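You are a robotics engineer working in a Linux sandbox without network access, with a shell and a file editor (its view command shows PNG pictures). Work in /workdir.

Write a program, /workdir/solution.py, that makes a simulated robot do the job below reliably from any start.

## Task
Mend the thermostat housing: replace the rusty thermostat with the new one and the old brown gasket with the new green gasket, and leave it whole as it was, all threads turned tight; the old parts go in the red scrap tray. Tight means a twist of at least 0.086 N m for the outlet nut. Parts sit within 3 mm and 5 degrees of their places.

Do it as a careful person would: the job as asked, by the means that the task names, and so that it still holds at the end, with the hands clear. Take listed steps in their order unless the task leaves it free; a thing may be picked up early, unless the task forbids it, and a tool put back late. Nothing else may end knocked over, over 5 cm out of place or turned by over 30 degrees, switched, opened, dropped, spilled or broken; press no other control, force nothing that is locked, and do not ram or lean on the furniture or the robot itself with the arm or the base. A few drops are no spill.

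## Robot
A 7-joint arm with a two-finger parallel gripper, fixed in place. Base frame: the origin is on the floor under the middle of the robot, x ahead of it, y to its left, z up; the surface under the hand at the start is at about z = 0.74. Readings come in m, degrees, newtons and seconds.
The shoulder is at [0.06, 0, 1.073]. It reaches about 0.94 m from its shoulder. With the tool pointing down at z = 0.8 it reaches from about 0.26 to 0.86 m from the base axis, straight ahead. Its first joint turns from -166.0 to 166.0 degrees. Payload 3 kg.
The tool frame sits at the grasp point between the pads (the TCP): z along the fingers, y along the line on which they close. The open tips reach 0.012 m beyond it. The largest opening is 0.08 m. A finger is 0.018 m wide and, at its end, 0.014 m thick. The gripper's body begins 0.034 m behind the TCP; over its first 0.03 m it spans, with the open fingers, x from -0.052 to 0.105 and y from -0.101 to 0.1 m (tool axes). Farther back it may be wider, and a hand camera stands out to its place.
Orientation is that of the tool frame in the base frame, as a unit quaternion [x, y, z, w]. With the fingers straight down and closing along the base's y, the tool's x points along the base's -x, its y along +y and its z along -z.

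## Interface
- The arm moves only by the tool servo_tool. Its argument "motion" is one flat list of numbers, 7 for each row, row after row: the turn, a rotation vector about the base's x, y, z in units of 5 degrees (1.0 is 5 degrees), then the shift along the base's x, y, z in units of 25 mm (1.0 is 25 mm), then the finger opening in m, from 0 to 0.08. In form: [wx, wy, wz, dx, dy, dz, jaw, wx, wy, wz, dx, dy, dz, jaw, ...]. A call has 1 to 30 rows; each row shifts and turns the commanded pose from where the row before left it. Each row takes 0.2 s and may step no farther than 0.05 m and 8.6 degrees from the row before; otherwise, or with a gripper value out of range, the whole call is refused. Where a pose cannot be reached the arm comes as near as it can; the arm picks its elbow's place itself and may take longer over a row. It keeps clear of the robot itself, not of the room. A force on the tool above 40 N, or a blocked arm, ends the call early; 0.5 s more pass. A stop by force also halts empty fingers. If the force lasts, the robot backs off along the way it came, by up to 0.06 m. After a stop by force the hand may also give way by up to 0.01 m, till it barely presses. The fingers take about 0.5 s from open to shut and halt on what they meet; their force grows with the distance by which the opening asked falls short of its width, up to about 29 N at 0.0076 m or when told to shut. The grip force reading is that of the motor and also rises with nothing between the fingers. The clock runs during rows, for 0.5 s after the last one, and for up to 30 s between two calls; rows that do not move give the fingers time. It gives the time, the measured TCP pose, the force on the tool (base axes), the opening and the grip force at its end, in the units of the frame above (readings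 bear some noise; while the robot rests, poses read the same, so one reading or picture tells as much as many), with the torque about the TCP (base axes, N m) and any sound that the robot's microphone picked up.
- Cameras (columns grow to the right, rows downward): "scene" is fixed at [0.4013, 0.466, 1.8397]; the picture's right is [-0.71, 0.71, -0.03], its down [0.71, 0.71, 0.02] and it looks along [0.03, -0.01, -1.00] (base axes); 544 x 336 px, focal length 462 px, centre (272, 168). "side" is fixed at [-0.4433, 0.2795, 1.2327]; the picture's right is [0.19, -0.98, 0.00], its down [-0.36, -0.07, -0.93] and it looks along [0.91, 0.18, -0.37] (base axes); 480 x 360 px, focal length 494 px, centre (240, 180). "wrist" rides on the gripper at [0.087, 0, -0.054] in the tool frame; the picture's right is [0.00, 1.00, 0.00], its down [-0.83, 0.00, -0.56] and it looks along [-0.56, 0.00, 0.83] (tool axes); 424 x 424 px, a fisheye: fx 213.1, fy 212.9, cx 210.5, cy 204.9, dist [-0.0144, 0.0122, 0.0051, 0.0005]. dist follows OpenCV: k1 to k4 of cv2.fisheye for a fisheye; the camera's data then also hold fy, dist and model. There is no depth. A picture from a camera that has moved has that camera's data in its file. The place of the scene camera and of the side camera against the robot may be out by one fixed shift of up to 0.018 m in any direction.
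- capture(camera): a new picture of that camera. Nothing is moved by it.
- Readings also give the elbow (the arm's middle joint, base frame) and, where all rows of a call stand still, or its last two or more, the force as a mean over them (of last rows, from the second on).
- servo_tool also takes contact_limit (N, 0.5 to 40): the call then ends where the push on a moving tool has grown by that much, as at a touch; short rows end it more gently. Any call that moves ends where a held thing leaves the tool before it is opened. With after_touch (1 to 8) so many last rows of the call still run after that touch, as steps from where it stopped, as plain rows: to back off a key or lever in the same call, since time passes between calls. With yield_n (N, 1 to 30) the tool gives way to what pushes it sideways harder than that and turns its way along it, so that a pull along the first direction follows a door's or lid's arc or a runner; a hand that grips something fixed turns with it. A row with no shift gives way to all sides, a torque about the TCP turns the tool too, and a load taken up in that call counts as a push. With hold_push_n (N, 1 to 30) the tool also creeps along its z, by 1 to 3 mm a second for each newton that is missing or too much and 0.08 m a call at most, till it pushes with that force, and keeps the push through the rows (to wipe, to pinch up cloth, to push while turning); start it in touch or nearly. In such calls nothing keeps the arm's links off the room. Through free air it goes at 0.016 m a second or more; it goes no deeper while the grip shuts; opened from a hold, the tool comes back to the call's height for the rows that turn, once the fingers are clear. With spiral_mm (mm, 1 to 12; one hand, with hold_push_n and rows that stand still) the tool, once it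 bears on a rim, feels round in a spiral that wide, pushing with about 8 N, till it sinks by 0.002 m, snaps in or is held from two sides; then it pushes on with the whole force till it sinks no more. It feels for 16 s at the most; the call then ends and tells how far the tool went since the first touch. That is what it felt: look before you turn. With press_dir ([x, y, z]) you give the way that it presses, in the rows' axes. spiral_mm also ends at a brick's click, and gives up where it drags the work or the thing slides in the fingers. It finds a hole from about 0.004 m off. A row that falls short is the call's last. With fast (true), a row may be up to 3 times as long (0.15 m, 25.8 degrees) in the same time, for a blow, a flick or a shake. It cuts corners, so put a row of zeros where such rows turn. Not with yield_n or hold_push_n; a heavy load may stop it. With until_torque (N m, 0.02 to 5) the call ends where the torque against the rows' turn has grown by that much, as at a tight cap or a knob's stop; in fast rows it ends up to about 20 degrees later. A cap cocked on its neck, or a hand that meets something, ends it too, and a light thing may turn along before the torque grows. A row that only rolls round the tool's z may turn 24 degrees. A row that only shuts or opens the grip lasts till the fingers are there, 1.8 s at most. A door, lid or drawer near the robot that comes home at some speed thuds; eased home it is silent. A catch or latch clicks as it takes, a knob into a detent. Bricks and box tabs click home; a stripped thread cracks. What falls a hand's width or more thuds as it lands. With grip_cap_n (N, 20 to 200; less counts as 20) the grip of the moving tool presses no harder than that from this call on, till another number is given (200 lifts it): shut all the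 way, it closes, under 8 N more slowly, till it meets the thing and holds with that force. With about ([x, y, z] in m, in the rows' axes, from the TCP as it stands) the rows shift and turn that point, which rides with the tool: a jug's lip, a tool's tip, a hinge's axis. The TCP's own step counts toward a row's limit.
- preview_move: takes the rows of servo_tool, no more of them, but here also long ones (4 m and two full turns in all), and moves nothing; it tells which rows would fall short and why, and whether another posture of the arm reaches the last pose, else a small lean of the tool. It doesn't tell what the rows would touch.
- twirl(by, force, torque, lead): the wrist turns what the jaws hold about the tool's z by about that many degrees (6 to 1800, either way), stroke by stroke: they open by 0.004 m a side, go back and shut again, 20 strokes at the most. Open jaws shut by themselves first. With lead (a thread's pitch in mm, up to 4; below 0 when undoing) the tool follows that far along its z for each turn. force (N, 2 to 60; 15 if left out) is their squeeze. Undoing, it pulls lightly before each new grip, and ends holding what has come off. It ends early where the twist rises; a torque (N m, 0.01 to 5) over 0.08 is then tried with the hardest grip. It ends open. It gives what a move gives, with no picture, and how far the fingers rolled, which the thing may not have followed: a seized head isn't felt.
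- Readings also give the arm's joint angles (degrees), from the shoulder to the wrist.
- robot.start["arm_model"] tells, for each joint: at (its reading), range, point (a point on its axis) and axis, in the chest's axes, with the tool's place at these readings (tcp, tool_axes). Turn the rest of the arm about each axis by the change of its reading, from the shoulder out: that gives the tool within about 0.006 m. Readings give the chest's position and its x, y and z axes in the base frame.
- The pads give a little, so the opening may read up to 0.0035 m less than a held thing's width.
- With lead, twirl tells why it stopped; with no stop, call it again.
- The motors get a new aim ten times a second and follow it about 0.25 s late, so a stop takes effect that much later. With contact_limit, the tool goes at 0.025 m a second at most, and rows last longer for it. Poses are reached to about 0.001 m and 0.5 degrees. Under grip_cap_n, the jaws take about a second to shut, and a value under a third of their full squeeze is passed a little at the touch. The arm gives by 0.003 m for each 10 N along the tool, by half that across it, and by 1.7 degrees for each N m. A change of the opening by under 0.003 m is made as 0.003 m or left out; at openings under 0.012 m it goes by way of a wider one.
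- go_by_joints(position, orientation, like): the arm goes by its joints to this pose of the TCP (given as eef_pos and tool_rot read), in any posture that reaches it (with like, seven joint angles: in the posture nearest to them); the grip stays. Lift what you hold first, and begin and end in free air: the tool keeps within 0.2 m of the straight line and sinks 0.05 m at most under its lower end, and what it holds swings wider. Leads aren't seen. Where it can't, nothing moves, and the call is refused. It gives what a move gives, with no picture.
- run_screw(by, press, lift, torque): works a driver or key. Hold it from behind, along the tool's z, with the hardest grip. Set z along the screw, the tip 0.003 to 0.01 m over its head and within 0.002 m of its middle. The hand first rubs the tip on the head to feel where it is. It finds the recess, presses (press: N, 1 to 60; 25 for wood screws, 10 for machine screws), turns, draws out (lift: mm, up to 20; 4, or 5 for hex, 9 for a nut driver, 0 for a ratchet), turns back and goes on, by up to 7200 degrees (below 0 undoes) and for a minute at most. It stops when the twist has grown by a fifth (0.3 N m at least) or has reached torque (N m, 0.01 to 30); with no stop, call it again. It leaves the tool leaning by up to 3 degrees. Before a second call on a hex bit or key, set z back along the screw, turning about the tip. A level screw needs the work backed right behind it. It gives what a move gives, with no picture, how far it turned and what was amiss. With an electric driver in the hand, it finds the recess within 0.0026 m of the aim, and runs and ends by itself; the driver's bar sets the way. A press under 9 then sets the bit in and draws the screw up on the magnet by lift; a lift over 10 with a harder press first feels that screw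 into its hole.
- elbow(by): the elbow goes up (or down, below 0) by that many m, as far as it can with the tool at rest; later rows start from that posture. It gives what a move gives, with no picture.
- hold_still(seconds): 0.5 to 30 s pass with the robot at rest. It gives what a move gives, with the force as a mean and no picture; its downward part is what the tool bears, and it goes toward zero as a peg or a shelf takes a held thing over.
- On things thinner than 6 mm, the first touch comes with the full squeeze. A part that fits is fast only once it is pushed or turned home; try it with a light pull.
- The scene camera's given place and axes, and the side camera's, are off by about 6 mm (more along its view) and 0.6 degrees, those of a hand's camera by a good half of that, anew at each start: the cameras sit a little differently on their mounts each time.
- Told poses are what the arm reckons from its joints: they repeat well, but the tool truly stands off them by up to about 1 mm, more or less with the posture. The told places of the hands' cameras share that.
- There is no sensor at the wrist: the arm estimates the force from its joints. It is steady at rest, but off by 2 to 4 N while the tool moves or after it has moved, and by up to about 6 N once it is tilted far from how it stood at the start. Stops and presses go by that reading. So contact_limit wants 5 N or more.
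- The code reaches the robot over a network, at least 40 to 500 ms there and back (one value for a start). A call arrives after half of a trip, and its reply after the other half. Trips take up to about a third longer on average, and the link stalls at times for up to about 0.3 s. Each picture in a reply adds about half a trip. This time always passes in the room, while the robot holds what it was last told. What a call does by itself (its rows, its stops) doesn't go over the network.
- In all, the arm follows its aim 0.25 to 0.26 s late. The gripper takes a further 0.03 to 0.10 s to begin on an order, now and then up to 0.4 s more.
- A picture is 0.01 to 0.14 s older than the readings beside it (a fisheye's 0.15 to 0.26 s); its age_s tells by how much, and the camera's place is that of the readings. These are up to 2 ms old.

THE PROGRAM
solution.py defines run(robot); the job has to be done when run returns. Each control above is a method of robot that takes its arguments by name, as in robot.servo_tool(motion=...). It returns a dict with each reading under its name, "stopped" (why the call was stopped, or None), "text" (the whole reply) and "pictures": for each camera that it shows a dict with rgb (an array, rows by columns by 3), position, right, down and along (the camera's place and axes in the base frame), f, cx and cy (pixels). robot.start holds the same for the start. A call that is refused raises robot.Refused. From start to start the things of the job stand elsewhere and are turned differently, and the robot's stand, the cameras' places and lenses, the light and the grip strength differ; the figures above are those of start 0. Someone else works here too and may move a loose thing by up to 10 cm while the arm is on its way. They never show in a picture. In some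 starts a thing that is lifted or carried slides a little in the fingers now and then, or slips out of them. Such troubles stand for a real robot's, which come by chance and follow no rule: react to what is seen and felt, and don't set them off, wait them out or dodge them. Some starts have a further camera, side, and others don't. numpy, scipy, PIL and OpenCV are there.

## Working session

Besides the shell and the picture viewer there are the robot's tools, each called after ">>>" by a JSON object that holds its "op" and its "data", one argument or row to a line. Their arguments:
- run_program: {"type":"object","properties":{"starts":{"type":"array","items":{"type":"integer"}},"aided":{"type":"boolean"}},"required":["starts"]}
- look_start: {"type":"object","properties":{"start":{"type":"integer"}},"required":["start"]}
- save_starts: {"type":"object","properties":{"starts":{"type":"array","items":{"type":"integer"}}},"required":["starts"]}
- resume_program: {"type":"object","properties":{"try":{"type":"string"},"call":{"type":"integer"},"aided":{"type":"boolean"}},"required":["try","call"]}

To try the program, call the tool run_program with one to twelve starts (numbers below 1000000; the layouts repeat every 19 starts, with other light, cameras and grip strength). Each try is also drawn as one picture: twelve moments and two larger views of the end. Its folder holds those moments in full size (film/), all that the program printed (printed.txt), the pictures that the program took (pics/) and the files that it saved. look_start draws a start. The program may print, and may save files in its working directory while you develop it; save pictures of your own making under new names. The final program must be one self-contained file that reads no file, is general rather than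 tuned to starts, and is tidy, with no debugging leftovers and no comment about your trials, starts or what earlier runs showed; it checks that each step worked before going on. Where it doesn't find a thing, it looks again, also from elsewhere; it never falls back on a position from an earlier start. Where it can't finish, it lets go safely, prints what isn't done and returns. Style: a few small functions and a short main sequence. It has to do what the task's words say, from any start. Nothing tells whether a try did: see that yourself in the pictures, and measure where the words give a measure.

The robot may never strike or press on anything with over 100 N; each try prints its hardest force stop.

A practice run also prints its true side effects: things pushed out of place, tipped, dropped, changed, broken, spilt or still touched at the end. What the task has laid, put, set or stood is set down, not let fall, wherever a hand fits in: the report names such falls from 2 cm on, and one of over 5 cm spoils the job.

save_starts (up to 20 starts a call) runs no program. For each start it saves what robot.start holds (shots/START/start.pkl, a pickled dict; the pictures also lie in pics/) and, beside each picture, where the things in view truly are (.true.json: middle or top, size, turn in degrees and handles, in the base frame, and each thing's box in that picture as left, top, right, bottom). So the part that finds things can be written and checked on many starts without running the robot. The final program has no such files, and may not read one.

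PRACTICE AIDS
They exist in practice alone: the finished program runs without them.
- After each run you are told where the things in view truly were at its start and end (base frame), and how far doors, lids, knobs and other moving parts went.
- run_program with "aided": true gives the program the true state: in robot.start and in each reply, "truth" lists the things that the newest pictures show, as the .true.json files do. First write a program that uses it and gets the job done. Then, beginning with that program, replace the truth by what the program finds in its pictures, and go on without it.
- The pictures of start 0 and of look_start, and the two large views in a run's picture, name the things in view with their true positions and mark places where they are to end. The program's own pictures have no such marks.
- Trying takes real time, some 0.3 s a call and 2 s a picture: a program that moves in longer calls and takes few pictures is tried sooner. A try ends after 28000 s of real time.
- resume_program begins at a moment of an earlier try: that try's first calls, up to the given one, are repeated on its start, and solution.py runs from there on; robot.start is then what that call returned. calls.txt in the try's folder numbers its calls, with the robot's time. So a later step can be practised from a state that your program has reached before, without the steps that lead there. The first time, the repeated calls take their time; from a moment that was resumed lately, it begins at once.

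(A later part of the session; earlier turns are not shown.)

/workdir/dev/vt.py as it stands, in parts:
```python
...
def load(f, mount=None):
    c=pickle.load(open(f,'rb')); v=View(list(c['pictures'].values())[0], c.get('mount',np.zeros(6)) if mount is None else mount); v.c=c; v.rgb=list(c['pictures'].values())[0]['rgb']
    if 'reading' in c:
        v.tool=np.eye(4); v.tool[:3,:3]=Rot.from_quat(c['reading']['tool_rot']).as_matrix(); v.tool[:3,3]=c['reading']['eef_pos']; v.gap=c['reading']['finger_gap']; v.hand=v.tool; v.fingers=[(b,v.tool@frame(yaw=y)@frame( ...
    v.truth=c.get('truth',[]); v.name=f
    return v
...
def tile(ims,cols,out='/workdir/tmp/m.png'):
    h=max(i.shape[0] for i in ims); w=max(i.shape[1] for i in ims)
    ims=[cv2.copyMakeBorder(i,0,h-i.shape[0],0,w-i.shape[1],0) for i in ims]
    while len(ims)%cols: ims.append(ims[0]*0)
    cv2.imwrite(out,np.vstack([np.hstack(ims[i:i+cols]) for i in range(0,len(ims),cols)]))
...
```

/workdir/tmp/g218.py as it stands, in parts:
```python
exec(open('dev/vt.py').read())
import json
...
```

>>> {"op": "run_program", "data": {
  "starts": [78,79,80,81,82,83,84,85,86,87],
  "aided": true
}}

```text
start 78: the program ran to its end; ended at 1341 s after 825 calls; force stops 0; side effects: none; picture: runs/053_start78/film.png
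truly, at the start (base frame, m): new thermostat middle [0.342, 0.596, 0.765], turned -6.0 degrees; new green gasket middle [0.572, 0.244, 0.749], turned -57.0 degrees; water outlet middle [0.481, 0.622, 0.85], turned -45.0 degrees; outlet nut middle [0.444, 0.659, 0.829], turned -45.0 degrees; outlet nut middle [0.518, 0.585, 0.829], turned -45.0 degrees; rusty thermostat middle [0.481, 0.622, 0.805], turned -45.0 degrees; old brown gasket middle [0.473, 0.615, 0.819], turned -45.0 degrees; red scrap tray inside top [0.276, 0.827, 0.744], turned -45.0 degrees
truly, at the end (base frame, m): new thermostat middle [0.481, 0.622, 0.805], turned -45.0 degrees; new green gasket middle [0.473, 0.615, 0.819], turned -45.0 degrees; water outlet middle [0.481, 0.622, 0.85], turned 135.0 degrees; outlet nut middle [0.444, 0.659, 0.829], turned 135.0 degrees; outlet nut middle [0.515, 0.56, 0.754], turned 151.0 degrees; rusty thermostat middle [0.35, 0.809, 0.769], turned 61.0 degrees; old brown gasket middle [0.292, 0.813, 0.753], turned 30.0 degrees; red scrap tray inside top [0.276, 0.828, 0.744], turned -45.0 degrees; thermostat rest middle [0.587, 0.46, 0.756], turned -45.0 degrees; leaflet middle [0.769, 0.732, 0.873], turned -28.0 degrees; red scrap tray middle [0.276, 0.828, 0.755], turned -45.0 degrees
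While trying to take off the right nut: dropped on purpose.
While trying to take off the water outlet: dropped on purpose.
While trying to fit the new gasket: dropped on purpose.
While trying to fit and tighten the left nut: dropped on purpose.
Stopped: the right nut lies where the hand cannot take it. Not done: fit and tighten the right nut; leave the old gasket in the tray; leave the rusty thermostat in the tray

start 79: the program ran to its end; ended at 2829 s after 1300 calls; force stops 0; side effects: none; picture: runs/053_start79/film.png
truly, at the start (base frame, m): new thermostat middle [0.489, 0.448, 0.765], turned 19.0 degrees; new green gasket middle [0.82, 0.154, 0.749], turned -150.0 degrees; water outlet middle [0.587, 0.516, 0.85], turned -45.0 degrees; outlet nut middle [0.55, 0.553, 0.829], turned -45.0 degrees; outlet nut middle [0.624, 0.479, 0.829], turned -45.0 degrees; old brown gasket middle [0.579, 0.509, 0.819], turned -45.0 degrees; red scrap tray inside top [0.382, 0.721, 0.744], turned -45.0 degrees
truly, at the end (base frame, m): new thermostat middle [0.416, 0.662, 0.769], turned -171.0 degrees; new green gasket middle [0.82, 0.154, 0.749], turned -150.0 degrees; water outlet middle [0.545, 0.247, 0.777], turned 29.0 degrees; outlet nut middle [0.296, 0.589, 0.746], turned -41.0 degrees; outlet nut middle [0.617, 0.445, 0.754], turned 12.0 degrees; rusty thermostat middle [0.31, 0.49, 0.763], turned -73.0 degrees; old brown gasket middle [0.351, 0.753, 0.753], turned 31.0 degrees; red scrap tray inside top [0.382, 0.721, 0.744], turned -45.0 degrees; red scrap tray middle [0.382, 0.721, 0.755], turned -45.0 degrees
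While trying to take off the left nut: dropped on purpose.
While trying to take off the right nut: dropped on purpose.
While trying to take out the rusty thermostat: dropped on purpose.
While trying to fit the new thermostat: dropped on purpose.
While trying to fit the new thermostat: the part slipped out of the fingers.
Stopped: the new thermostat was not found. Not done: fit the new thermostat; fit the new gasket; fit the water outlet; fit and tighten the left nut; fit and tighten the right nut; leave the old gasket in the tray; leave the rusty thermostat in the tray

start 80: the program ran to its end; ended at 1414 s after 842 calls; force stops 0; side effects: none; picture: runs/053_start80/film.png
truly, at the start (base frame, m): new thermostat middle [0.747, 0.337, 0.765], turned -12.0 degrees; new green gasket middle [0.651, 0.241, 0.749], turned -86.0 degrees; water outlet middle [0.445, 0.516, 0.85], turned -45.0 degrees; outlet nut middle [0.409, 0.553, 0.829], turned -45.0 degrees; outlet nut middle [0.482, 0.479, 0.829], turned -45.0 degrees; rusty thermostat middle [0.445, 0.516, 0.805], turned -45.0 degrees; old brown gasket middle [0.438, 0.509, 0.819], turned -45.0 degrees; red scrap tray inside top [0.24, 0.721, 0.744], turned -45.0 degrees; red scrap tray middle [0.24, 0.721, 0.755], turned -45.0 degrees; thermostat rest middle [0.552, 0.354, 0.756], turned -45.0 degrees
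truly, at the end (base frame, m): new thermostat middle [0.446, 0.516, 0.805], turned 135.0 degrees; new green gasket middle [0.439, 0.508, 0.819], turned -45.0 degrees; water outlet middle [0.445, 0.516, 0.85], turned -45.0 degrees; outlet nut middle [0.409, 0.553, 0.829], turned 75.0 degrees; outlet nut middle [0.412, 0.453, 0.748], turned -6.0 degrees; rusty thermostat middle [0.287, 0.675, 0.769], turned 95.0 degrees; old brown gasket middle [0.209, 0.753, 0.753], turned 30.0 degrees; red scrap tray inside top [0.24, 0.721, 0.744], turned -45.0 degrees; thermostat rest middle [0.552, 0.354, 0.756], turned -45.0 degrees; red scrap tray middle [0.24, 0.721, 0.755], turned -45.0 degrees; leaflet middle [0.745, 0.656, 0.873], turned -34.0 degrees
While trying to take off the right nut: dropped on purpose.
While trying to take off the water outlet: dropped on purpose.
While trying to take out the rusty thermostat: dropped on purpose.
While trying to fit the new gasket: dropped on purpose.
While trying to fit and tighten the right nut: dropped on purpose.
Stopped: the right nut lies where the hand cannot take it. Not done: fit and tighten the right nut; leave the old gasket in the tray; leave the rusty thermostat in the tray

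start 81: the program ran to its end; ended at 957 s after 459 calls; force stops 0; side effects: none; picture: runs/053_start81/film.png
truly, at the start (base frame, m): new thermostat middle [0.546, 0.48, 0.765], turned 52.0 degrees; new green gasket middle [0.726, 0.389, 0.749], turned 180.0 degrees; water outlet middle [0.41, 0.552, 0.85], turned -45.0 degrees; outlet nut middle [0.373, 0.588, 0.829], turned -45.0 degrees; outlet nut middle [0.447, 0.515, 0.829], turned -45.0 degrees; old brown gasket middle [0.403, 0.544, 0.819], turned -45.0 degrees; red scrap tray inside top [0.205, 0.757, 0.744], turned -45.0 degrees
truly, at the end (base frame, m): new thermostat middle [0.546, 0.48, 0.765], turned 52.0 degrees; new green gasket middle [0.726, 0.389, 0.749], turned 180.0 degrees; water outlet middle [0.268, 0.439, 0.78], turned 0.0 degrees; outlet nut middle [0.174, 0.512, 0.748], turned 176.0 degrees; outlet nut middle [0.354, 0.353, 0.746], turned 150.0 degrees; rusty thermostat middle [0.41, 0.552, 0.805], turned -45.0 degrees; old brown gasket middle [0.268, 0.429, 0.749], turned 0.0 degrees; red scrap tray inside top [0.205, 0.757, 0.744], turned -45.0 degrees; leaflet middle [0.56, 0.757, 0.873], turned -29.0 degrees; thermostat rest middle [0.516, 0.389, 0.756], turned -45.0 degrees; red scrap tray middle [0.205, 0.757, 0.755], turned -45.0 degrees
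While trying to take off the left nut: dropped on purpose.
While trying to take off the water outlet: dropped on purpose.
Stopped: the old gasket was not found. Not done: take out the old gasket; take out the rusty thermostat; fit the new thermostat; fit the new gasket; fit the water outlet; fit and tighten the left nut; fit and tighten the right nut; leave the old gasket in the tray; leave the rusty thermostat in the tray

start 82: the program ran to its end; ended at 1916 s after 1128 calls; force stops 0; side effects: none; picture: runs/053_start82/film.png
truly, at the start (base frame, m): new thermostat middle [0.655, 0.535, 0.765], turned -138.0 degrees; new green gasket middle [0.578, 0.189, 0.749], turned 114.0 degrees; water outlet middle [0.445, 0.516, 0.85], turned -45.0 degrees; outlet nut middle [0.409, 0.553, 0.829], turned -45.0 degrees; outlet nut middle [0.482, 0.479, 0.829], turned -45.0 degrees; rusty thermostat middle [0.445, 0.516, 0.805], turned -45.0 degrees; old brown gasket middle [0.438, 0.509, 0.819], turned -45.0 degrees; red scrap tray inside top [0.24, 0.721, 0.744], turned -45.0 degrees; thermostat rest middle [0.552, 0.354, 0.756], turned -45.0 degrees
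truly, at the end (base frame, m): new thermostat middle [0.446, 0.516, 0.805], turned -45.0 degrees; new green gasket middle [0.438, 0.509, 0.819], turned -45.0 degrees; water outlet middle [0.446, 0.516, 0.85], turned 135.0 degrees; outlet nut middle [0.409, 0.553, 0.829], turned -110.0 degrees; outlet nut middle [0.482, 0.479, 0.829], turned 13.0 degrees; rusty thermostat middle [0.288, 0.675, 0.769], turned -90.0 degrees; old brown gasket middle [0.209, 0.753, 0.753], turned 30.0 degrees; red scrap tray inside top [0.24, 0.721, 0.744], turned -45.0 degrees; red scrap tray middle [0.24, 0.721, 0.755], turned -45.0 degrees; leaflet middle [0.64, 0.812, 0.873], turned -47.0 degrees
While trying to take off the left nut: dropped on purpose.
While trying to take off the right nut: dropped on purpose.
While trying to take off the water outlet: dropped on purpose.
While trying to fit the water outlet: dropped on purpose.
While trying to fit and tighten the left nut: dropped on purpose.
The thermostat and the gasket are replaced, both nuts are tight and the old parts lie in the tray.

start 83: the program ran to its end; ended at 1428 s after 740 calls; force stops 1, the hardest at 40 N; side effects: stat gasket is still touched; picture: runs/053_start83/film.png
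truly, at the start (base frame, m): new thermostat middle [0.668, -0.318, 0.765], turned -97.0 degrees; new green gasket middle [0.673, -0.154, 0.749], turned 154.0 degrees; water outlet middle [0.58, 0.0, 0.85], turned -90.0 degrees; outlet nut middle [0.58, 0.052, 0.829], turned -90.0 degrees; outlet nut middle [0.58, -0.052, 0.829], turned -90.0 degrees; old brown gasket middle [0.569, 0.0, 0.819], turned -90.0 degrees; red scrap tray inside top [0.58, 0.29, 0.744], turned -90.0 degrees; red scrap tray middle [0.58, 0.29, 0.755], turned -90.0 degrees
truly, at the end (base frame, m): new thermostat middle [0.58, 0.0, 0.805], turned -90.0 degrees; new green gasket middle [0.541, -0.499, 0.972], turned -134.0 degrees; water outlet middle [0.506, -0.404, 0.777], turned -35.0 degrees; outlet nut middle [0.421, -0.319, 0.746], turned -60.0 degrees; rusty thermostat middle [0.58, 0.222, 0.769], turned -60.0 degrees; old brown gasket middle [0.581, 0.334, 0.753], turned -30.0 degrees; red scrap tray inside top [0.58, 0.29, 0.744], turned -90.0 degrees; thermostat rest middle [0.54, -0.191, 0.756], turned -90.0 degrees
While trying to take off the water outlet: dropped on purpose.
While trying to fit the new thermostat: dropped on purpose.
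While trying to fit the new gasket: dropped on purpose.
While trying to fit the new gasket: the fingers missed the new gasket.
While trying to fit the new gasket: the fingers missed the new gasket.
While trying to fit the new gasket: stopped in row 1: the force on the tool passed its limit at 40 N (the readings are from after the stop); the commanded pose is now the measured one.
Stopped: the new gasket was not found. Not done: fit the new gasket; fit the water outlet; fit and tighten the left nut; fit and tighten the right nut; leave the old gasket in the tray; leave the rusty thermostat in the tray

start 84: the program ran to its end; ended at 1676 s after 975 calls; force stops 0; side effects: none; picture: runs/053_start84/film.png
truly, at the start (base frame, m): new thermostat middle [0.645, -0.177, 0.765], turned -118.0 degrees; new green gasket middle [0.417, -0.301, 0.749], turned 104.0 degrees; water outlet middle [0.58, 0.0, 0.85], turned -90.0 degrees; outlet nut middle [0.58, 0.052, 0.829], turned -90.0 degrees; outlet nut middle [0.58, -0.052, 0.829], turned -90.0 degrees; old brown gasket middle [0.569, 0.0, 0.819], turned -90.0 degrees; red scrap tray inside top [0.58, 0.29, 0.744], turned -90.0 degrees; red scrap tray middle [0.58, 0.29, 0.755], turned -90.0 degrees
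truly, at the end (base frame, m): new thermostat middle [0.58, 0.0, 0.805], turned -90.0 degrees; new green gasket middle [0.569, -0.001, 0.819], turned -90.0 degrees; water outlet middle [0.579, 0.0, 0.85], turned -90.0 degrees; outlet nut middle [0.58, 0.052, 0.829], turned -88.0 degrees; outlet nut middle [0.58, -0.052, 0.829], turned -27.0 degrees; rusty thermostat middle [0.58, 0.223, 0.769], turned -120.0 degrees; old brown gasket middle [0.579, 0.278, 0.753], turned -41.0 degrees; red scrap tray inside top [0.58, 0.29, 0.744], turned -90.0 degrees; red scrap tray middle [0.58, 0.29, 0.755], turned -90.0 degrees; leaflet middle [0.905, 0.137, 0.873], turned -83.0 degrees
While trying to take off the left nut: dropped on purpose.
While trying to take out the old gasket: dropped on purpose.
While trying to fit the new gasket: dropped on purpose.
While trying to fit the water outlet: dropped on purpose.
The thermostat and the gasket are replaced, both nuts are tight and the old parts lie in the tray.

start 85: the program ran to its end; ended at 2241 s after 1202 calls; force stops 0; side effects: none; picture: runs/053_start85/film.png
truly, at the start (base frame, m): new thermostat middle [0.508, 0.559, 0.765], turned -94.0 degrees; new green gasket middle [0.735, 0.152, 0.749], turned -3.0 degrees; water outlet middle [0.516, 0.445, 0.85], turned -45.0 degrees; outlet nut middle [0.479, 0.482, 0.829], turned -45.0 degrees; outlet nut middle [0.553, 0.409, 0.829], turned -45.0 degrees; old brown gasket middle [0.509, 0.438, 0.819], turned -45.0 degrees; red scrap tray inside top [0.311, 0.651, 0.744], turned -45.0 degrees; red scrap tray middle [0.311, 0.651, 0.755], turned -45.0 degrees
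truly, at the end (base frame, m): new thermostat middle [0.517, 0.445, 0.805], turned 135.0 degrees; new green gasket middle [0.509, 0.438, 0.819], turned -45.0 degrees; water outlet middle [0.517, 0.445, 0.85], turned -45.0 degrees; outlet nut middle [0.479, 0.482, 0.829], turned -111.0 degrees; outlet nut middle [0.553, 0.409, 0.829], turned 12.0 degrees; rusty thermostat middle [0.359, 0.609, 0.766], turned -135.0 degrees; old brown gasket middle [0.28, 0.681, 0.753], turned 30.0 degrees; red scrap tray inside top [0.311, 0.651, 0.744], turned -45.0 degrees; red scrap tray middle [0.311, 0.651, 0.755], turned -45.0 degrees
While trying to take off the left nut: dropped on purpose.
While trying to take off the right nut: dropped on purpose.
While trying to take out the rusty thermostat: the part slipped out of the fingers.
While trying to fit the new thermostat: dropped on purpose.
While trying to fit the new thermostat: the part slipped out of the fingers.
While trying to fit the water outlet: dropped on purpose.
The thermostat and the gasket are replaced, both nuts are tight and the old parts lie in the tray.

start 86: the program ran to its end; ended at 1933 s after 1180 calls; force stops 1, the hardest at 40 N; side effects: none; picture: runs/053_start86/film.png
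truly, at the start (base frame, m): new thermostat middle [0.34, 0.558, 0.765], turned -129.0 degrees; new green gasket middle [0.657, 0.222, 0.749], turned 77.0 degrees; water outlet middle [0.445, 0.516, 0.85], turned -45.0 degrees; outlet nut middle [0.409, 0.553, 0.829], turned -45.0 degrees; outlet nut middle [0.482, 0.479, 0.829], turned -45.0 degrees; old brown gasket middle [0.438, 0.509, 0.819], turned -45.0 degrees; red scrap tray inside top [0.24, 0.721, 0.744], turned -45.0 degrees; thermostat rest middle [0.552, 0.354, 0.756], turned -45.0 degrees
truly, at the end (base frame, m): new thermostat middle [0.445, 0.517, 0.805], turned 135.0 degrees; new green gasket middle [0.438, 0.509, 0.819], turned -45.0 degrees; water outlet middle [0.446, 0.516, 0.85], turned -45.0 degrees; outlet nut middle [0.409, 0.553, 0.829], turned 130.0 degrees; outlet nut middle [0.482, 0.479, 0.829], turned -49.0 degrees; rusty thermostat middle [0.283, 0.676, 0.769], turned -60.0 degrees; old brown gasket middle [0.199, 0.755, 0.753], turned 10.0 degrees; red scrap tray inside top [0.235, 0.724, 0.744], turned -45.0 degrees; red scrap tray middle [0.235, 0.724, 0.755], turned -45.0 degrees; leaflet middle [0.691, 0.589, 0.873], turned -50.0 degrees
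While trying to take out the old gasket: dropped on purpose.
While trying to fit the new thermostat: dropped on purpose.
While trying to fit the new thermostat: stopped in row 1: the force on the tool passed its limit at 40 N (the readings are from after the stop); the commanded pose is now the measured one.
While trying to fit and tighten the left nut: the part slipped out of the fingers.
While trying to fit and tighten the right nut: the fingers missed the right nut.
While trying to fit and tighten the right nut: dropped on purpose.
The thermostat and the gasket are replaced, both nuts are tight and the old parts lie in the tray.

start 87: the program ran to its end; ended at 1134 s after 643 calls; force stops 0; side effects: stat gasket is still touched; picture: runs/053_start87/film.png
truly, at the start (base frame, m): new thermostat middle [0.628, 0.39, 0.765], turned 45.0 degrees; new green gasket middle [0.719, 0.253, 0.749], turned 147.0 degrees; water outlet middle [0.445, 0.516, 0.85], turned -45.0 degrees; outlet nut middle [0.409, 0.553, 0.829], turned -45.0 degrees; outlet nut middle [0.482, 0.479, 0.829], turned -45.0 degrees; old brown gasket middle [0.438, 0.509, 0.819], turned -45.0 degrees; red scrap tray inside top [0.24, 0.721, 0.744], turned -45.0 degrees; thermostat rest middle [0.552, 0.354, 0.756], turned -45.0 degrees
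truly, at the end (base frame, m): new thermostat middle [0.445, 0.516, 0.805], turned 135.0 degrees; new green gasket middle [0.179, 0.487, 1.041], turned -160.0 degrees; water outlet middle [0.475, 0.377, 0.781], turned -7.0 degrees; outlet nut middle [0.191, 0.488, 0.746], turned 1.0 degrees; outlet nut middle [0.389, 0.318, 0.746], turned 0.0 degrees; rusty thermostat middle [0.288, 0.674, 0.769], turned 0.0 degrees; old brown gasket middle [0.209, 0.753, 0.753], turned 30.0 degrees; red scrap tray inside top [0.24, 0.722, 0.744], turned -45.0 degrees; red scrap tray middle [0.24, 0.722, 0.755], turned -45.0 degrees
While trying to take off the water outlet: dropped on purpose.
While trying to fit the new gasket: dropped on purpose.
Stopped: the new gasket was not found. Not done: fit the new gasket; fit the water outlet; fit and tighten the left nut; fit and tighten the right nut; leave the old gasket in the tray; leave the rusty thermostat in the tray
```

```bash
cd /workdir && cat > tmp/s1.py <<'P'
exec(open('dev/vt.py').read())
ims=[]
for s,k in ((78,1),(80,1),(79,1),(81,4),(83,1),(87,1)):
    fs=sorted(glob.glob(f'runs/053_start{s}/v*.pkl'),key=lambda f:int(f.split('/v')[-1][:-4]))
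    for f in fs[-k-1:len(fs)-k+1]:
        v=load(f); im=np.ascontiguousarray(v.rgb.astype(np.uint8)[20:380,32:392,::-1]); cv2.putText(im,f'{s} '+f.split('/')[-1][:-4],(5,20),0,0.7,(0,255,255),2); ims.append(im)
tile(ims,4)
P
python tmp/s1.py; grep -vE '\.stroke|  look|stop:' runs/053_start79/log.txt | grep -nE 'DROP|> scrap|> fit|= search|= inspect|> pick|! (fit|scrap)' | cut -c1-150 | sed -n '14,48p'
```

```text
103: 337  707.0  > scrap  old_gasket
106: 344  724.6   = inspect  -> <382.0 720.9 740.0 y45.0 t0.0> (0.7s)
109: 351  741.8   = inspect  -> <586.7 516.7 810.1 y44.9 t0.0> (2.0s)
111: 351  741.8   > pick  old_gasket <546.5 478.3 828.1 y-45.1 t169.0> 
117: 377  790.8  > scrap  old_gasket
120: 384  801.6   = inspect  -> <382.0 721.4 740.0 y45.0 t0.0> (0.6s)
123: 391  812.6   = inspect  -> <345.5 761.9 744.0 y120.5 t0.0> (1.2s)
125: 391  812.6  > scrap  rusty_thermostat
128: 398  824.7   = inspect  -> <381.5 721.5 740.0 y45.0 t0.0> (0.4s)
131: 405  838.8   = inspect  -> <587.0 514.8 781.7 y135.7 t0.0> (1.6s)
133: 405  838.8   > pick  rusty_thermostat <587.0 514.8 831.7 y-44.3 t180.0> 
137: 421  871.3     DROP 10 <504.1 599.5 886.2 y-115.8 t179.8>
140: 421  871.3  ! scrap Mishap dropped on purpose
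146: 439  911.5    = inspect  -> <436.7 469.7 778.5 y-15.0 t119.5> (0.7s)
147: 439  911.5   = search  -> <436.7 469.7 778.5 y-15.0 t119.5> (6.8s)
148: 439  911.5  > scrap  rusty_thermostat
151: 446  925.3   = inspect  -> <382.0 721.3 740.0 y44.9 t0.0> (0.6s)
155: 459  949.0   = inspect  -> <390.9 489.9 750.3 y-14.2 t60.4> (1.6s)
157: 459  949.0   > pick  rusty_thermostat <415.4 479.1 770.5 y-23.8 t165.0> 
163: 485  999.4  > scrap  rusty_thermostat
166: 492 1011.0   = inspect  -> <382.3 721.3 740.0 y45.0 t0.0> (0.6s)
169: 499 1022.9   = inspect  -> <415.8 662.4 743.6 y154.7 t0.0> (0.8s)
171: 499 1022.9  > fit  new_thermostat
201: 585 1268.3    = inspect  -> <515.3 588.7 797.0 y-157.5 t179.2> (2.4s)
202: 585 1268.3   = search  -> <515.3 588.7 797.0 y-157.5 t179.2> (53.2s)
205: 585 1268.3   > pick  new_thermostat <512.3 590.3 773.2 y-30.0 t150.0> 
209: 601 1306.2     DROP 11 <353.5 489.4 796.3 y-30.0 t162.0>
212: 601 1306.2  ! fit Mishap dropped on purpose
232: 655 1435.5    = inspect  -> <390.8 467.7 779.8 y-167.8 t124.3> (1.5s)
233: 655 1435.5   = search  -> <390.8 467.7 779.8 y-167.8 t124.3> (30.1s)
234: 655 1435.5  > fit  new_thermostat
237: 662 1447.5   = inspect  -> <393.2 466.3 778.9 y157.7 t119.8> (1.1s)
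240: 662 1447.5   > pick  new_thermostat <378.0 491.5 768.8 y-59.1 t135.0> 
246: 684 1487.4  > fit  new_thermostat
251: 697 1509.2   = inspect  -> <315.6 464.6 780.4 y141.2 t126.6> (2.4s)
```

View /workdir/tmp/m.png

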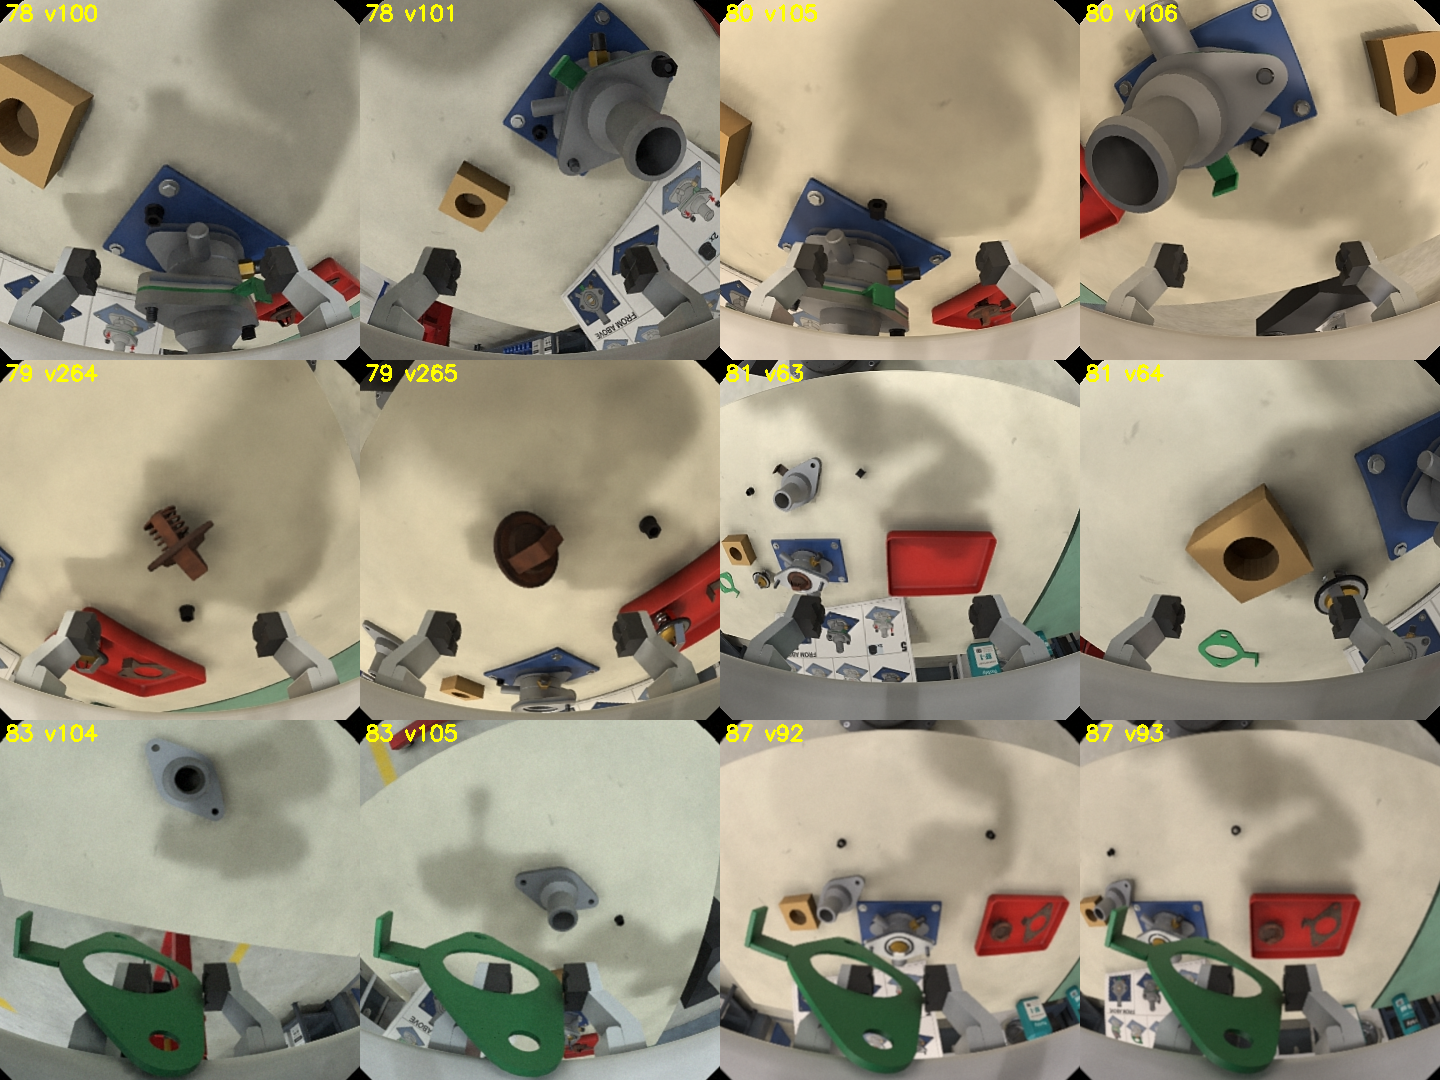

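```bash
cd /workdir && for s in 87 83; do echo == $s; grep -vE '\.stroke|  look|= sightings' runs/053_start$s/log.txt | awk '/> fit  new_gasket/{f=1} f' | cut -c1-165 | grep -vE '> inspect|= inspect  -> None' | head -$([ $s = 87 ] && echo 30 || echo 52); done; echo == 81; grep -vE '\.stroke|  look|= sightings' runs/053_start81/log.txt | awk '/> take_off_outlet/{f=1} f' | cut -c1-150 | head -22
```

```text
== 87
 460  780.4  > fit  new_gasket
 467  794.6   = inspect  -> <714.2 243.8 740.2 y-122.8 t0.0> (1.5s)
 467  794.6   = plan_pick  new_gasket   -> [0.04453 <744.3 290.5 756.7 y147.2 t180.0>  0.01716] (0.0s)
 467  794.6   > pick  new_gasket <744.3 290.5 756.7 y147.2 t180.0> 
 476  806.6    in_hand match 0.92  shift [-1.  -0.1  0.2] turn [-0.4 -0.3 -0.7]
 477  808.7   > put   0.003
 477  808.7    > lower   [0 0 0]
 478  815.9       stop:  [0.4507, 0.4523, 0.8751] F [-1.0, -0.6, 0.2] gap 0.0 heard: thud
 478  815.9     DROP 19 <450.7 452.3 875.1 y-67.2 t179.7>
 478  815.9    ! lower Mishap dropped on purpose
 478  815.9   ! put Mishap dropped on purpose
 478  815.9  ! fit Mishap dropped on purpose
 478  815.9  > recover 
 481  819.5   > search  new_gasket [0.5022 0.4748 0.8588]
 496  855.4    = inspect  -> <554.8 443.7 765.0 y177.6 t165.4> (1.6s)
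 496  855.4   = search  -> <554.8 443.7 765.0 y177.6 t165.4> (10.5s)
 496  855.4  > fit  new_gasket
 503  866.1   = inspect  -> <554.6 443.7 764.6 y177.7 t165.6> (1.4s)
 503  866.1   = plan_pick  new_gasket   -> None (0.0s)
 503  866.1   = plan_pick  new_gasket   -> None (0.0s)
 503  866.1   = plan_pick  new_gasket   -> [1.524 <608.1 440.1 759.8 y-1.1 t157.0>  0.5684] (1.5s)
 503  866.1   > pick  new_gasket <608.1 440.1 759.8 y-1.1 t157.0> 
 513  885.3    in_hand match 0.18 wide 0.25 shift [0. 0. 0.] turn [0. 0. 0.]
 514  889.0   > put   0.012
 514  889.0    > lower   [0 0 0]
 518  899.3     in_hand match 0.19 wide 0.28 shift [0. 0. 0.] turn [0. 0. 0.]
 522  907.0       stop: stopped in row 7: the force on the tool changed by as much as was aske [0.5511, 0.1546, 0.8286] F [2.6, -0.2, -0.6] gap 0.0174
 522  907.0    = lower  -> -0.0003231 (2.1s)
 524  909.3  > fit  new_gasket
 531  919.7   = inspect  -> <540.0 173.6 749.7 y-59.2 t170.1> (1.2s)
== 83
 501  944.6  > fit  new_gasket
 508  958.4   = inspect  -> <668.6 -164.6 739.7 y-116.1 t0.0> (1.5s)
 508  958.4   = plan_pick  new_gasket   -> [0.05229 <694.1 -115.1 757.7 y153.9 t169.0>  0.03116] (0.0s)
 508  958.4   > pick  new_gasket <694.1 -115.1 757.7 y153.9 t169.0> 
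 522  977.9    in_hand match 0.91  shift [-0.1 -0.8 -0.2] turn [ 0.  -0.1 -0.1]
 523  980.4   > put   0.003
 523  980.4    > lower   [0 0 0]
 524  986.8     DROP 13 <545.9 -14.1 878.8 y-104.8 t168.8>
 524  986.8    ! lower Mishap dropped on purpose
 524  986.8   ! put Mishap dropped on purpose
 524  986.8  ! fit Mishap dropped on purpose
 524  986.8  > recover 
 527  991.0   > search  new_gasket [0.5998 -0.02942 0.8612]
 542 1028.2    = inspect  -> <631.7 -160.8 749.8 y45.2 t170.0> (1.4s)
 542 1028.2   = search  -> <631.7 -160.8 749.8 y45.2 t170.0> (9.3s)
 542 1028.2  > fit  new_gasket
 549 1038.8   = inspect  -> <631.7 -160.8 749.7 y45.2 t170.1> (1.2s)
 549 1038.8   = plan_pick  new_gasket   -> None (0.0s)
 549 1038.8   = plan_pick  new_gasket   -> None (0.0s)
 549 1038.8   = plan_pick  new_gasket   -> [1.253 <654.2 -141.4 756.1 y-44.8 t157.0>  0.2697] (0.6s)
 549 1038.8   > pick  new_gasket <654.2 -141.4 756.1 y-44.8 t157.0> 
 563 1063.6   ! pick Mishap the fingers missed the new gasket
 563 1063.6  ! fit Mishap the fingers missed the new gasket
 563 1063.6  > recover 
 565 1067.5  > fit  new_gasket
 572 1078.2   = inspect  -> <635.6 -159.7 748.9 y48.3 t170.0> (1.2s)
 572 1078.2   = plan_pick  new_gasket   -> None (0.0s)
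 572 1078.2   = plan_pick  new_gasket   -> None (0.0s)
 572 1078.2   = plan_pick  new_gasket   -> [1.401 <655.3 -137.6 752.7 y-41.7 t180.0>  0.2243] (0.8s)
 572 1078.2   > pick  new_gasket <655.3 -137.6 752.7 y-41.7 t180.0> 
 586 1099.8    in_hand match 0.85  shift [-0.6 -0.3 -0.2] turn [ 0.2 -0.3 -1. ]
 587 1102.2   > put   0.012
 587 1102.2    > lower   [0 0 0]
 591 1113.7     in_hand match 0.83  shift [ 0.1 -0.7  0.3] turn [ 0.6 -0.4  0.1]
 594 1119.8       stop: stopped in row 7: the force on the tool changed by as much as was aske [0.3024, -0.426, 0.8032] F [-1.4, 3.5, 1.8] gap 0.0112
 594 1119.8    = lower  -> -0.0009278 (0.6s)
 596 1122.4  > fit  new_gasket
 609 1143.8   = inspect  -> <384.7 -387.5 749.6 y138.3 t170.7> (2.2s)
 609 1143.8   = plan_pick  new_gasket   -> None (0.0s)
 609 1143.8   = plan_pick  new_gasket   -> None (0.0s)
 609 1143.8   = plan_pick  new_gasket   -> [1.173 <361.0 -369.5 756.3 y-131.7 t157.0>  0.2598] (0.7s)
 609 1143.8   > pick  new_gasket <361.0 -369.5 756.3 y-131.7 t157.0> 
 622 1167.0   ! pick Mishap the fingers missed the new gasket
 622 1167.0  ! fit Mishap the fingers missed the new gasket
 622 1167.0  > recover 
 624 1170.8  > fit  new_gasket
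 631 1181.3   = inspect  -> <396.2 -396.1 749.3 y140.0 t170.1> (1.2s)
 631 1181.3   = plan_pick  new_gasket   -> None (0.0s)
 631 1181.3   = plan_pick  new_gasket   -> None (0.0s)
 631 1181.3   = plan_pick  new_gasket   -> [1.184 <372.0 -378.9 755.7 y-130.0 t157.0>  0.2601] (0.7s)
 631 1181.3   > pick  new_gasket <372.0 -378.9 755.7 y-130.0 t157.0> 
 643 1200.8      stop: stopped in row 1: the force on the tool passed its limit at 40 N (the  [0.3722, -0.3798, 0.759] F [-0.8, 1.4, 6.6] gap 0.0
== 81
 274  469.4  > take_off_outlet 
 275  470.5   > inspect  water_outlet <410.0 551.5 812.7 y44.9 t0.0> 0.15
 281  479.7   = inspect  -> <409.9 551.7 812.8 y45.3 t0.0> (0.9s)
 281  479.7   = plan_pick  water_outlet   -> [0.0371 <409.9 551.7 869.8 y-134.7 t180.0>  0.008456] (0.1s)
 281  479.7   > pick  water_outlet <409.9 551.7 869.8 y-134.7 t180.0> 
 293  495.1    in_hand match 0.53  shift [ 0.  -0.   0.4] turn [-0.   0.1  0.1]
 293  495.1    > shed  old_gasket
 297  500.4     in_hand match 0.55  shift [-0.  -0.1  0.1] turn [ 0.1  0.1 -0. ]
 297  500.4     stays_behind (0.012, 2) False [0.24 0.3 ]
 301  513.0     in_hand match 0.53  shift [-0.  0.  0.] turn [-0.  0. -0.]
 301  513.0     stays_behind (0.012, 10) False [0.43 0.35]
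 305  535.6     in_hand match 0.53  shift [ 0.  0. -0.] turn [-0. -0. -0.]
 305  535.6     stays_behind (0.012, 20) False [0.43 0.35]
 309  558.2     in_hand match 0.53  shift [-0.1 -0.1  0. ] turn [ 0. -0. -0.]
 309  558.2     stays_behind (0.012, 20) True [0.43 0.35]
 313  563.3     in_hand match 0.59  shift [-0.2  0.   0.3] turn [-0.  -0.1  0.1]
 313  563.3     stays_behind (0.042, 0.5) True [0.47 0.13]
 313  563.3   > put   0.012
 313  563.3    > lower   [0 0 0]
 314  566.7     DROP 1 <384.0 530.4 920.8 y-126.3 t179.9>
 314  566.7    ! lower Mishap dropped on purpose
 314  566.7   ! put Mishap dropped on purpose
```

```bash
cd /workdir; ls; wc -l src/*; ls runs | tail -30; cat dev/build.sh; cat dev/vt.py
```

```text
__pycache__
dev
pics
runs
shots
solution.py
src
start0
tmp
  131 src/a_geom.py
  266 src/b_vision.py
  155 src/c_shapes.py
  181 src/d_arm.py
  391 src/e_bench.py
  611 src/f_job.py
 1735 total
042_start215
042_start216
042_start217
042_start218
042_start219
042_start220
042_start221
042_start222
042_start223
043_start218
043_start221
044_start218
045_start221
046_start221
047_start218
048_start218
049_start218
050_start218
051_start218
052_start218
053_start78
053_start79
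053_start80
053_start81
053_start82
053_start83
053_start84
053_start85
053_start86
053_start87
#!/bin/bash
# usage: build.sh [main file]   (with hooks)
cd /workdir; cat src/[a-z]_*.py $1 dev/hook.py > solution.py; python -m py_compile solution.py && wc -l solution.py
import pickle, glob, os, sys
for f in ('a_geom','b_vision','c_shapes','d_arm','e_bench','f_job'):
    if os.path.exists(f'/workdir/src/{f}.py'): exec(open(f'/workdir/src/{f}.py').read())
np.set_printoptions(precision=2, suppress=True, linewidth=170)
def load(f, mount=None):
    c=pickle.load(open(f,'rb')); v=View(list(c['pictures'].values())[0], c.get('mount',np.zeros(6)) if mount is None else mount); v.c=c; v.rgb=list(c['pictures'].values())[0]['rgb']
    if 'reading' in c:
        v.tool=np.eye(4); v.tool[:3,:3]=Rot.from_quat(c['reading']['tool_rot']).as_matrix(); v.tool[:3,3]=c['reading']['eef_pos']; v.gap=c['reading']['finger_gap']; v.hand=v.tool; v.fingers=[(b,v.tool@frame(yaw=y)@frame((0,v.gap/2,0))) for y in (0,180) for b in FINGER_SHADOW] if v.dist is not None else []; v.open&=~v.covered(v.fingers)
    v.truth=c.get('truth',[]); v.name=f
    return v
def truth(v,name): return [t for t in v.truth if t['name']==name]
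def true_housing(v):
    t=truth(v,'thermostat rest')[0]; ang=t['yaw']+90; u=heading(ang); w=heading(ang+90)
    c=np.array(t['centre'])+0.04*u+0.19*w
    return frame(round(c@u,2)*u+round(c@w,2)*w+0.74*UP, ang)
def draw(v, items, scale=3, crop=None, edges=0):
    im=cv2.resize(v.rgb.astype(np.uint8)[...,::-1],None,fx=scale,fy=scale,interpolation=cv2.INTER_CUBIC)
    allp=[]
    for it in items:
        shape,pose=it[:2]
        p,px,n,sh,_=edge_points(v,shape,inverse(v.pose)@pose,[*v.fingers,*(it[2] if len(it)>2 else ())])
        allp.append(px)
        for q in px: cv2.circle(im,tuple((((q+0.5)*scale-0.5)*16).astype(int)),16,(0,0,255),-1,cv2.LINE_AA,4)
        if edges:
            o,s=find_edges(v,px,n,sh,edges)
            for q,ss in zip(px+o[:,None]*n,s):
                if ss>0.15: cv2.circle(im,tuple((((q+0.5)*scale-0.5)*16).astype(int)),12,(0,255,0),-1,cv2.LINE_AA,4)
    if crop is not None:
        if np.isscalar(crop):
            a=np.vstack(allp); c=(a.min(0)+a.max(0))/2 if len(a) else np.array([212,212]); c=np.clip(c,crop/2,np.array(v.rgb.shape[1::-1])-crop/2); crop=[int(c[0]-crop/2),int(c[1]-crop/2)]+[int(c[0]-crop/2)+crop,int(c[1]-crop/2)+crop]
        im=im[int(crop[1]*scale):int(crop[3]*scale),int(crop[0]*scale):int(crop[2]*scale)]
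    return np.ascontiguousarray(im)
def tile(ims,cols,out='/workdir/tmp/m.png'):
    h=max(i.shape[0] for i in ims); w=max(i.shape[1] for i in ims)
    ims=[cv2.copyMakeBorder(i,0,h-i.shape[0],0,w-i.shape[1],0) for i in ims]
    while len(ims)%cols: ims.append(ims[0]*0)
    cv2.imwrite(out,np.vstack([np.hstack(ims[i:i+cols]) for i in range(0,len(ims),cols)]))
def ortho(v,pose,half,res,grid=10):
    xs=np.arange(-half[0],half[0],res); ys=np.arange(-half[1],half[1],res)
    X,Y=np.meshgrid(xs,ys[::-1]); px=v.project(apply(pose,MM*np.c_[X.ravel(),Y.ravel(),0*X.ravel()])).reshape(*X.shape,2).astype(np.float32)
    im=cv2.remap(v.rgb.astype(np.uint8)[...,::-1].copy(),px[...,0],px[...,1],cv2.INTER_CUBIC)
    if grid:
        for x in np.arange(-(half[0]//grid)*grid,half[0],grid):
            for y in np.arange(-(half[1]//grid)*grid,half[1],grid):
                cv2.circle(im,(int(round((x+half[0])/res)),int(round((half[1]-y)/res))-1),2 if x==0 or y==0 else 1,(0,0,255),-1)
    return im
from scipy.spatial import cKDTree
def shape_ba(items, P, sig, reaches=(8,5,3,2,2), verbose=True):
    """items: list of (view, fn(P)->(shape, to_camera, screens), keys it depends on). P dict of floats; sig dict of prior sigmas for free keys."""
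    keys=list(sig); P0=dict(P); idx={k:i for i,k in enumerate(keys)}
    for reach in reaches:
        A=np.diag([1/sig[k]**2 for k in keys]); b=np.array([(P[k]-P0[k])/sig[k]**2 for k in keys]); tot=[]; Js=[]
        for v,fn,ks in items:
            shape,T,scr=fn(P)
            p,px,n,sh,_=edge_points(v,shape,T,scr)
            if len(px)<3: continue
            o,s=find_edges(v,px,n,sh,reach); found=px+o[:,None]*n
            J=np.zeros((len(px),len(keys)))
            for k in ks:
                if k not in idx: continue
                h=min(0.02*sig[k],0.05); Q=dict(P); Q[k]+=h
                s2,T2,scr2=fn(Q); _,px2,n2,_,_=edge_points(v,s2,T2,scr2)
                if len(px2)==len(px): d=((px2-px)*n).sum(1)
                else:
                    dd,j=cKDTree(px2).query(px); d=((px2[j]-px)*unit(n+n2[j])).sum(1)*(dd<1.5)
                J[:,idx[k]]=np.where(np.abs(d)<0.5,d,0)/h
            Js.append(J); tot.append(np.c_[-o,s])
        J=np.vstack(Js); r,tr=np.vstack(tot).T; step=np.zeros(len(keys))
        for w in np.geomspace(reach,reach/4,5):
            wt=tr/(1+((r+J@step)/w)**2)**2
            step=-np.linalg.solve(J.T@(J*wt[:,None])+A,J.T@(wt*r)+b)
        for k in keys: P[k]+=step[idx[k]]
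        e=r+J@step
        if verbose: print('reach',reach,'n',len(r),'good',((np.abs(e)<1)&(tr>0.2)).mean().round(2),'mad',np.median(np.abs(e[tr>0.2])).round(3))
    return P
THINGS={t.name:t for t in [HOUSING,OUTLET,OLD_GASKET,NEW_GASKET,OLD_THERMOSTAT,NEW_THERMOSTAT,*NUTS.values(),TRAY,REST,LEAFLET]}
class FakeRobot:
    def __init__(s,reading=None):
        s.start=pickle.load(open('/workdir/shots/0/start.pkl','rb'))
        if reading: s.start.update(reading)
def bench_of(v):
    b=Bench(FakeRobot(v.c['reading'])); b.mount=v.c['mount']; b.table=v.c['table']; b.places={THINGS[k]:p for k,p in v.c['places'].items()}
    f=os.path.dirname(v.name)+'/bench.pkl'
    if os.path.exists(f):
        d=pickle.load(open(f,'rb')); b.bare,b.corner=d['bare'],d['corner']
    return b
def P(x): return '<%.1f %.1f %.1f y%.1f t%.1f>' % (*(x[:3, 3] * 1000), bearing(x[:3, 0]), tilt(x))
```

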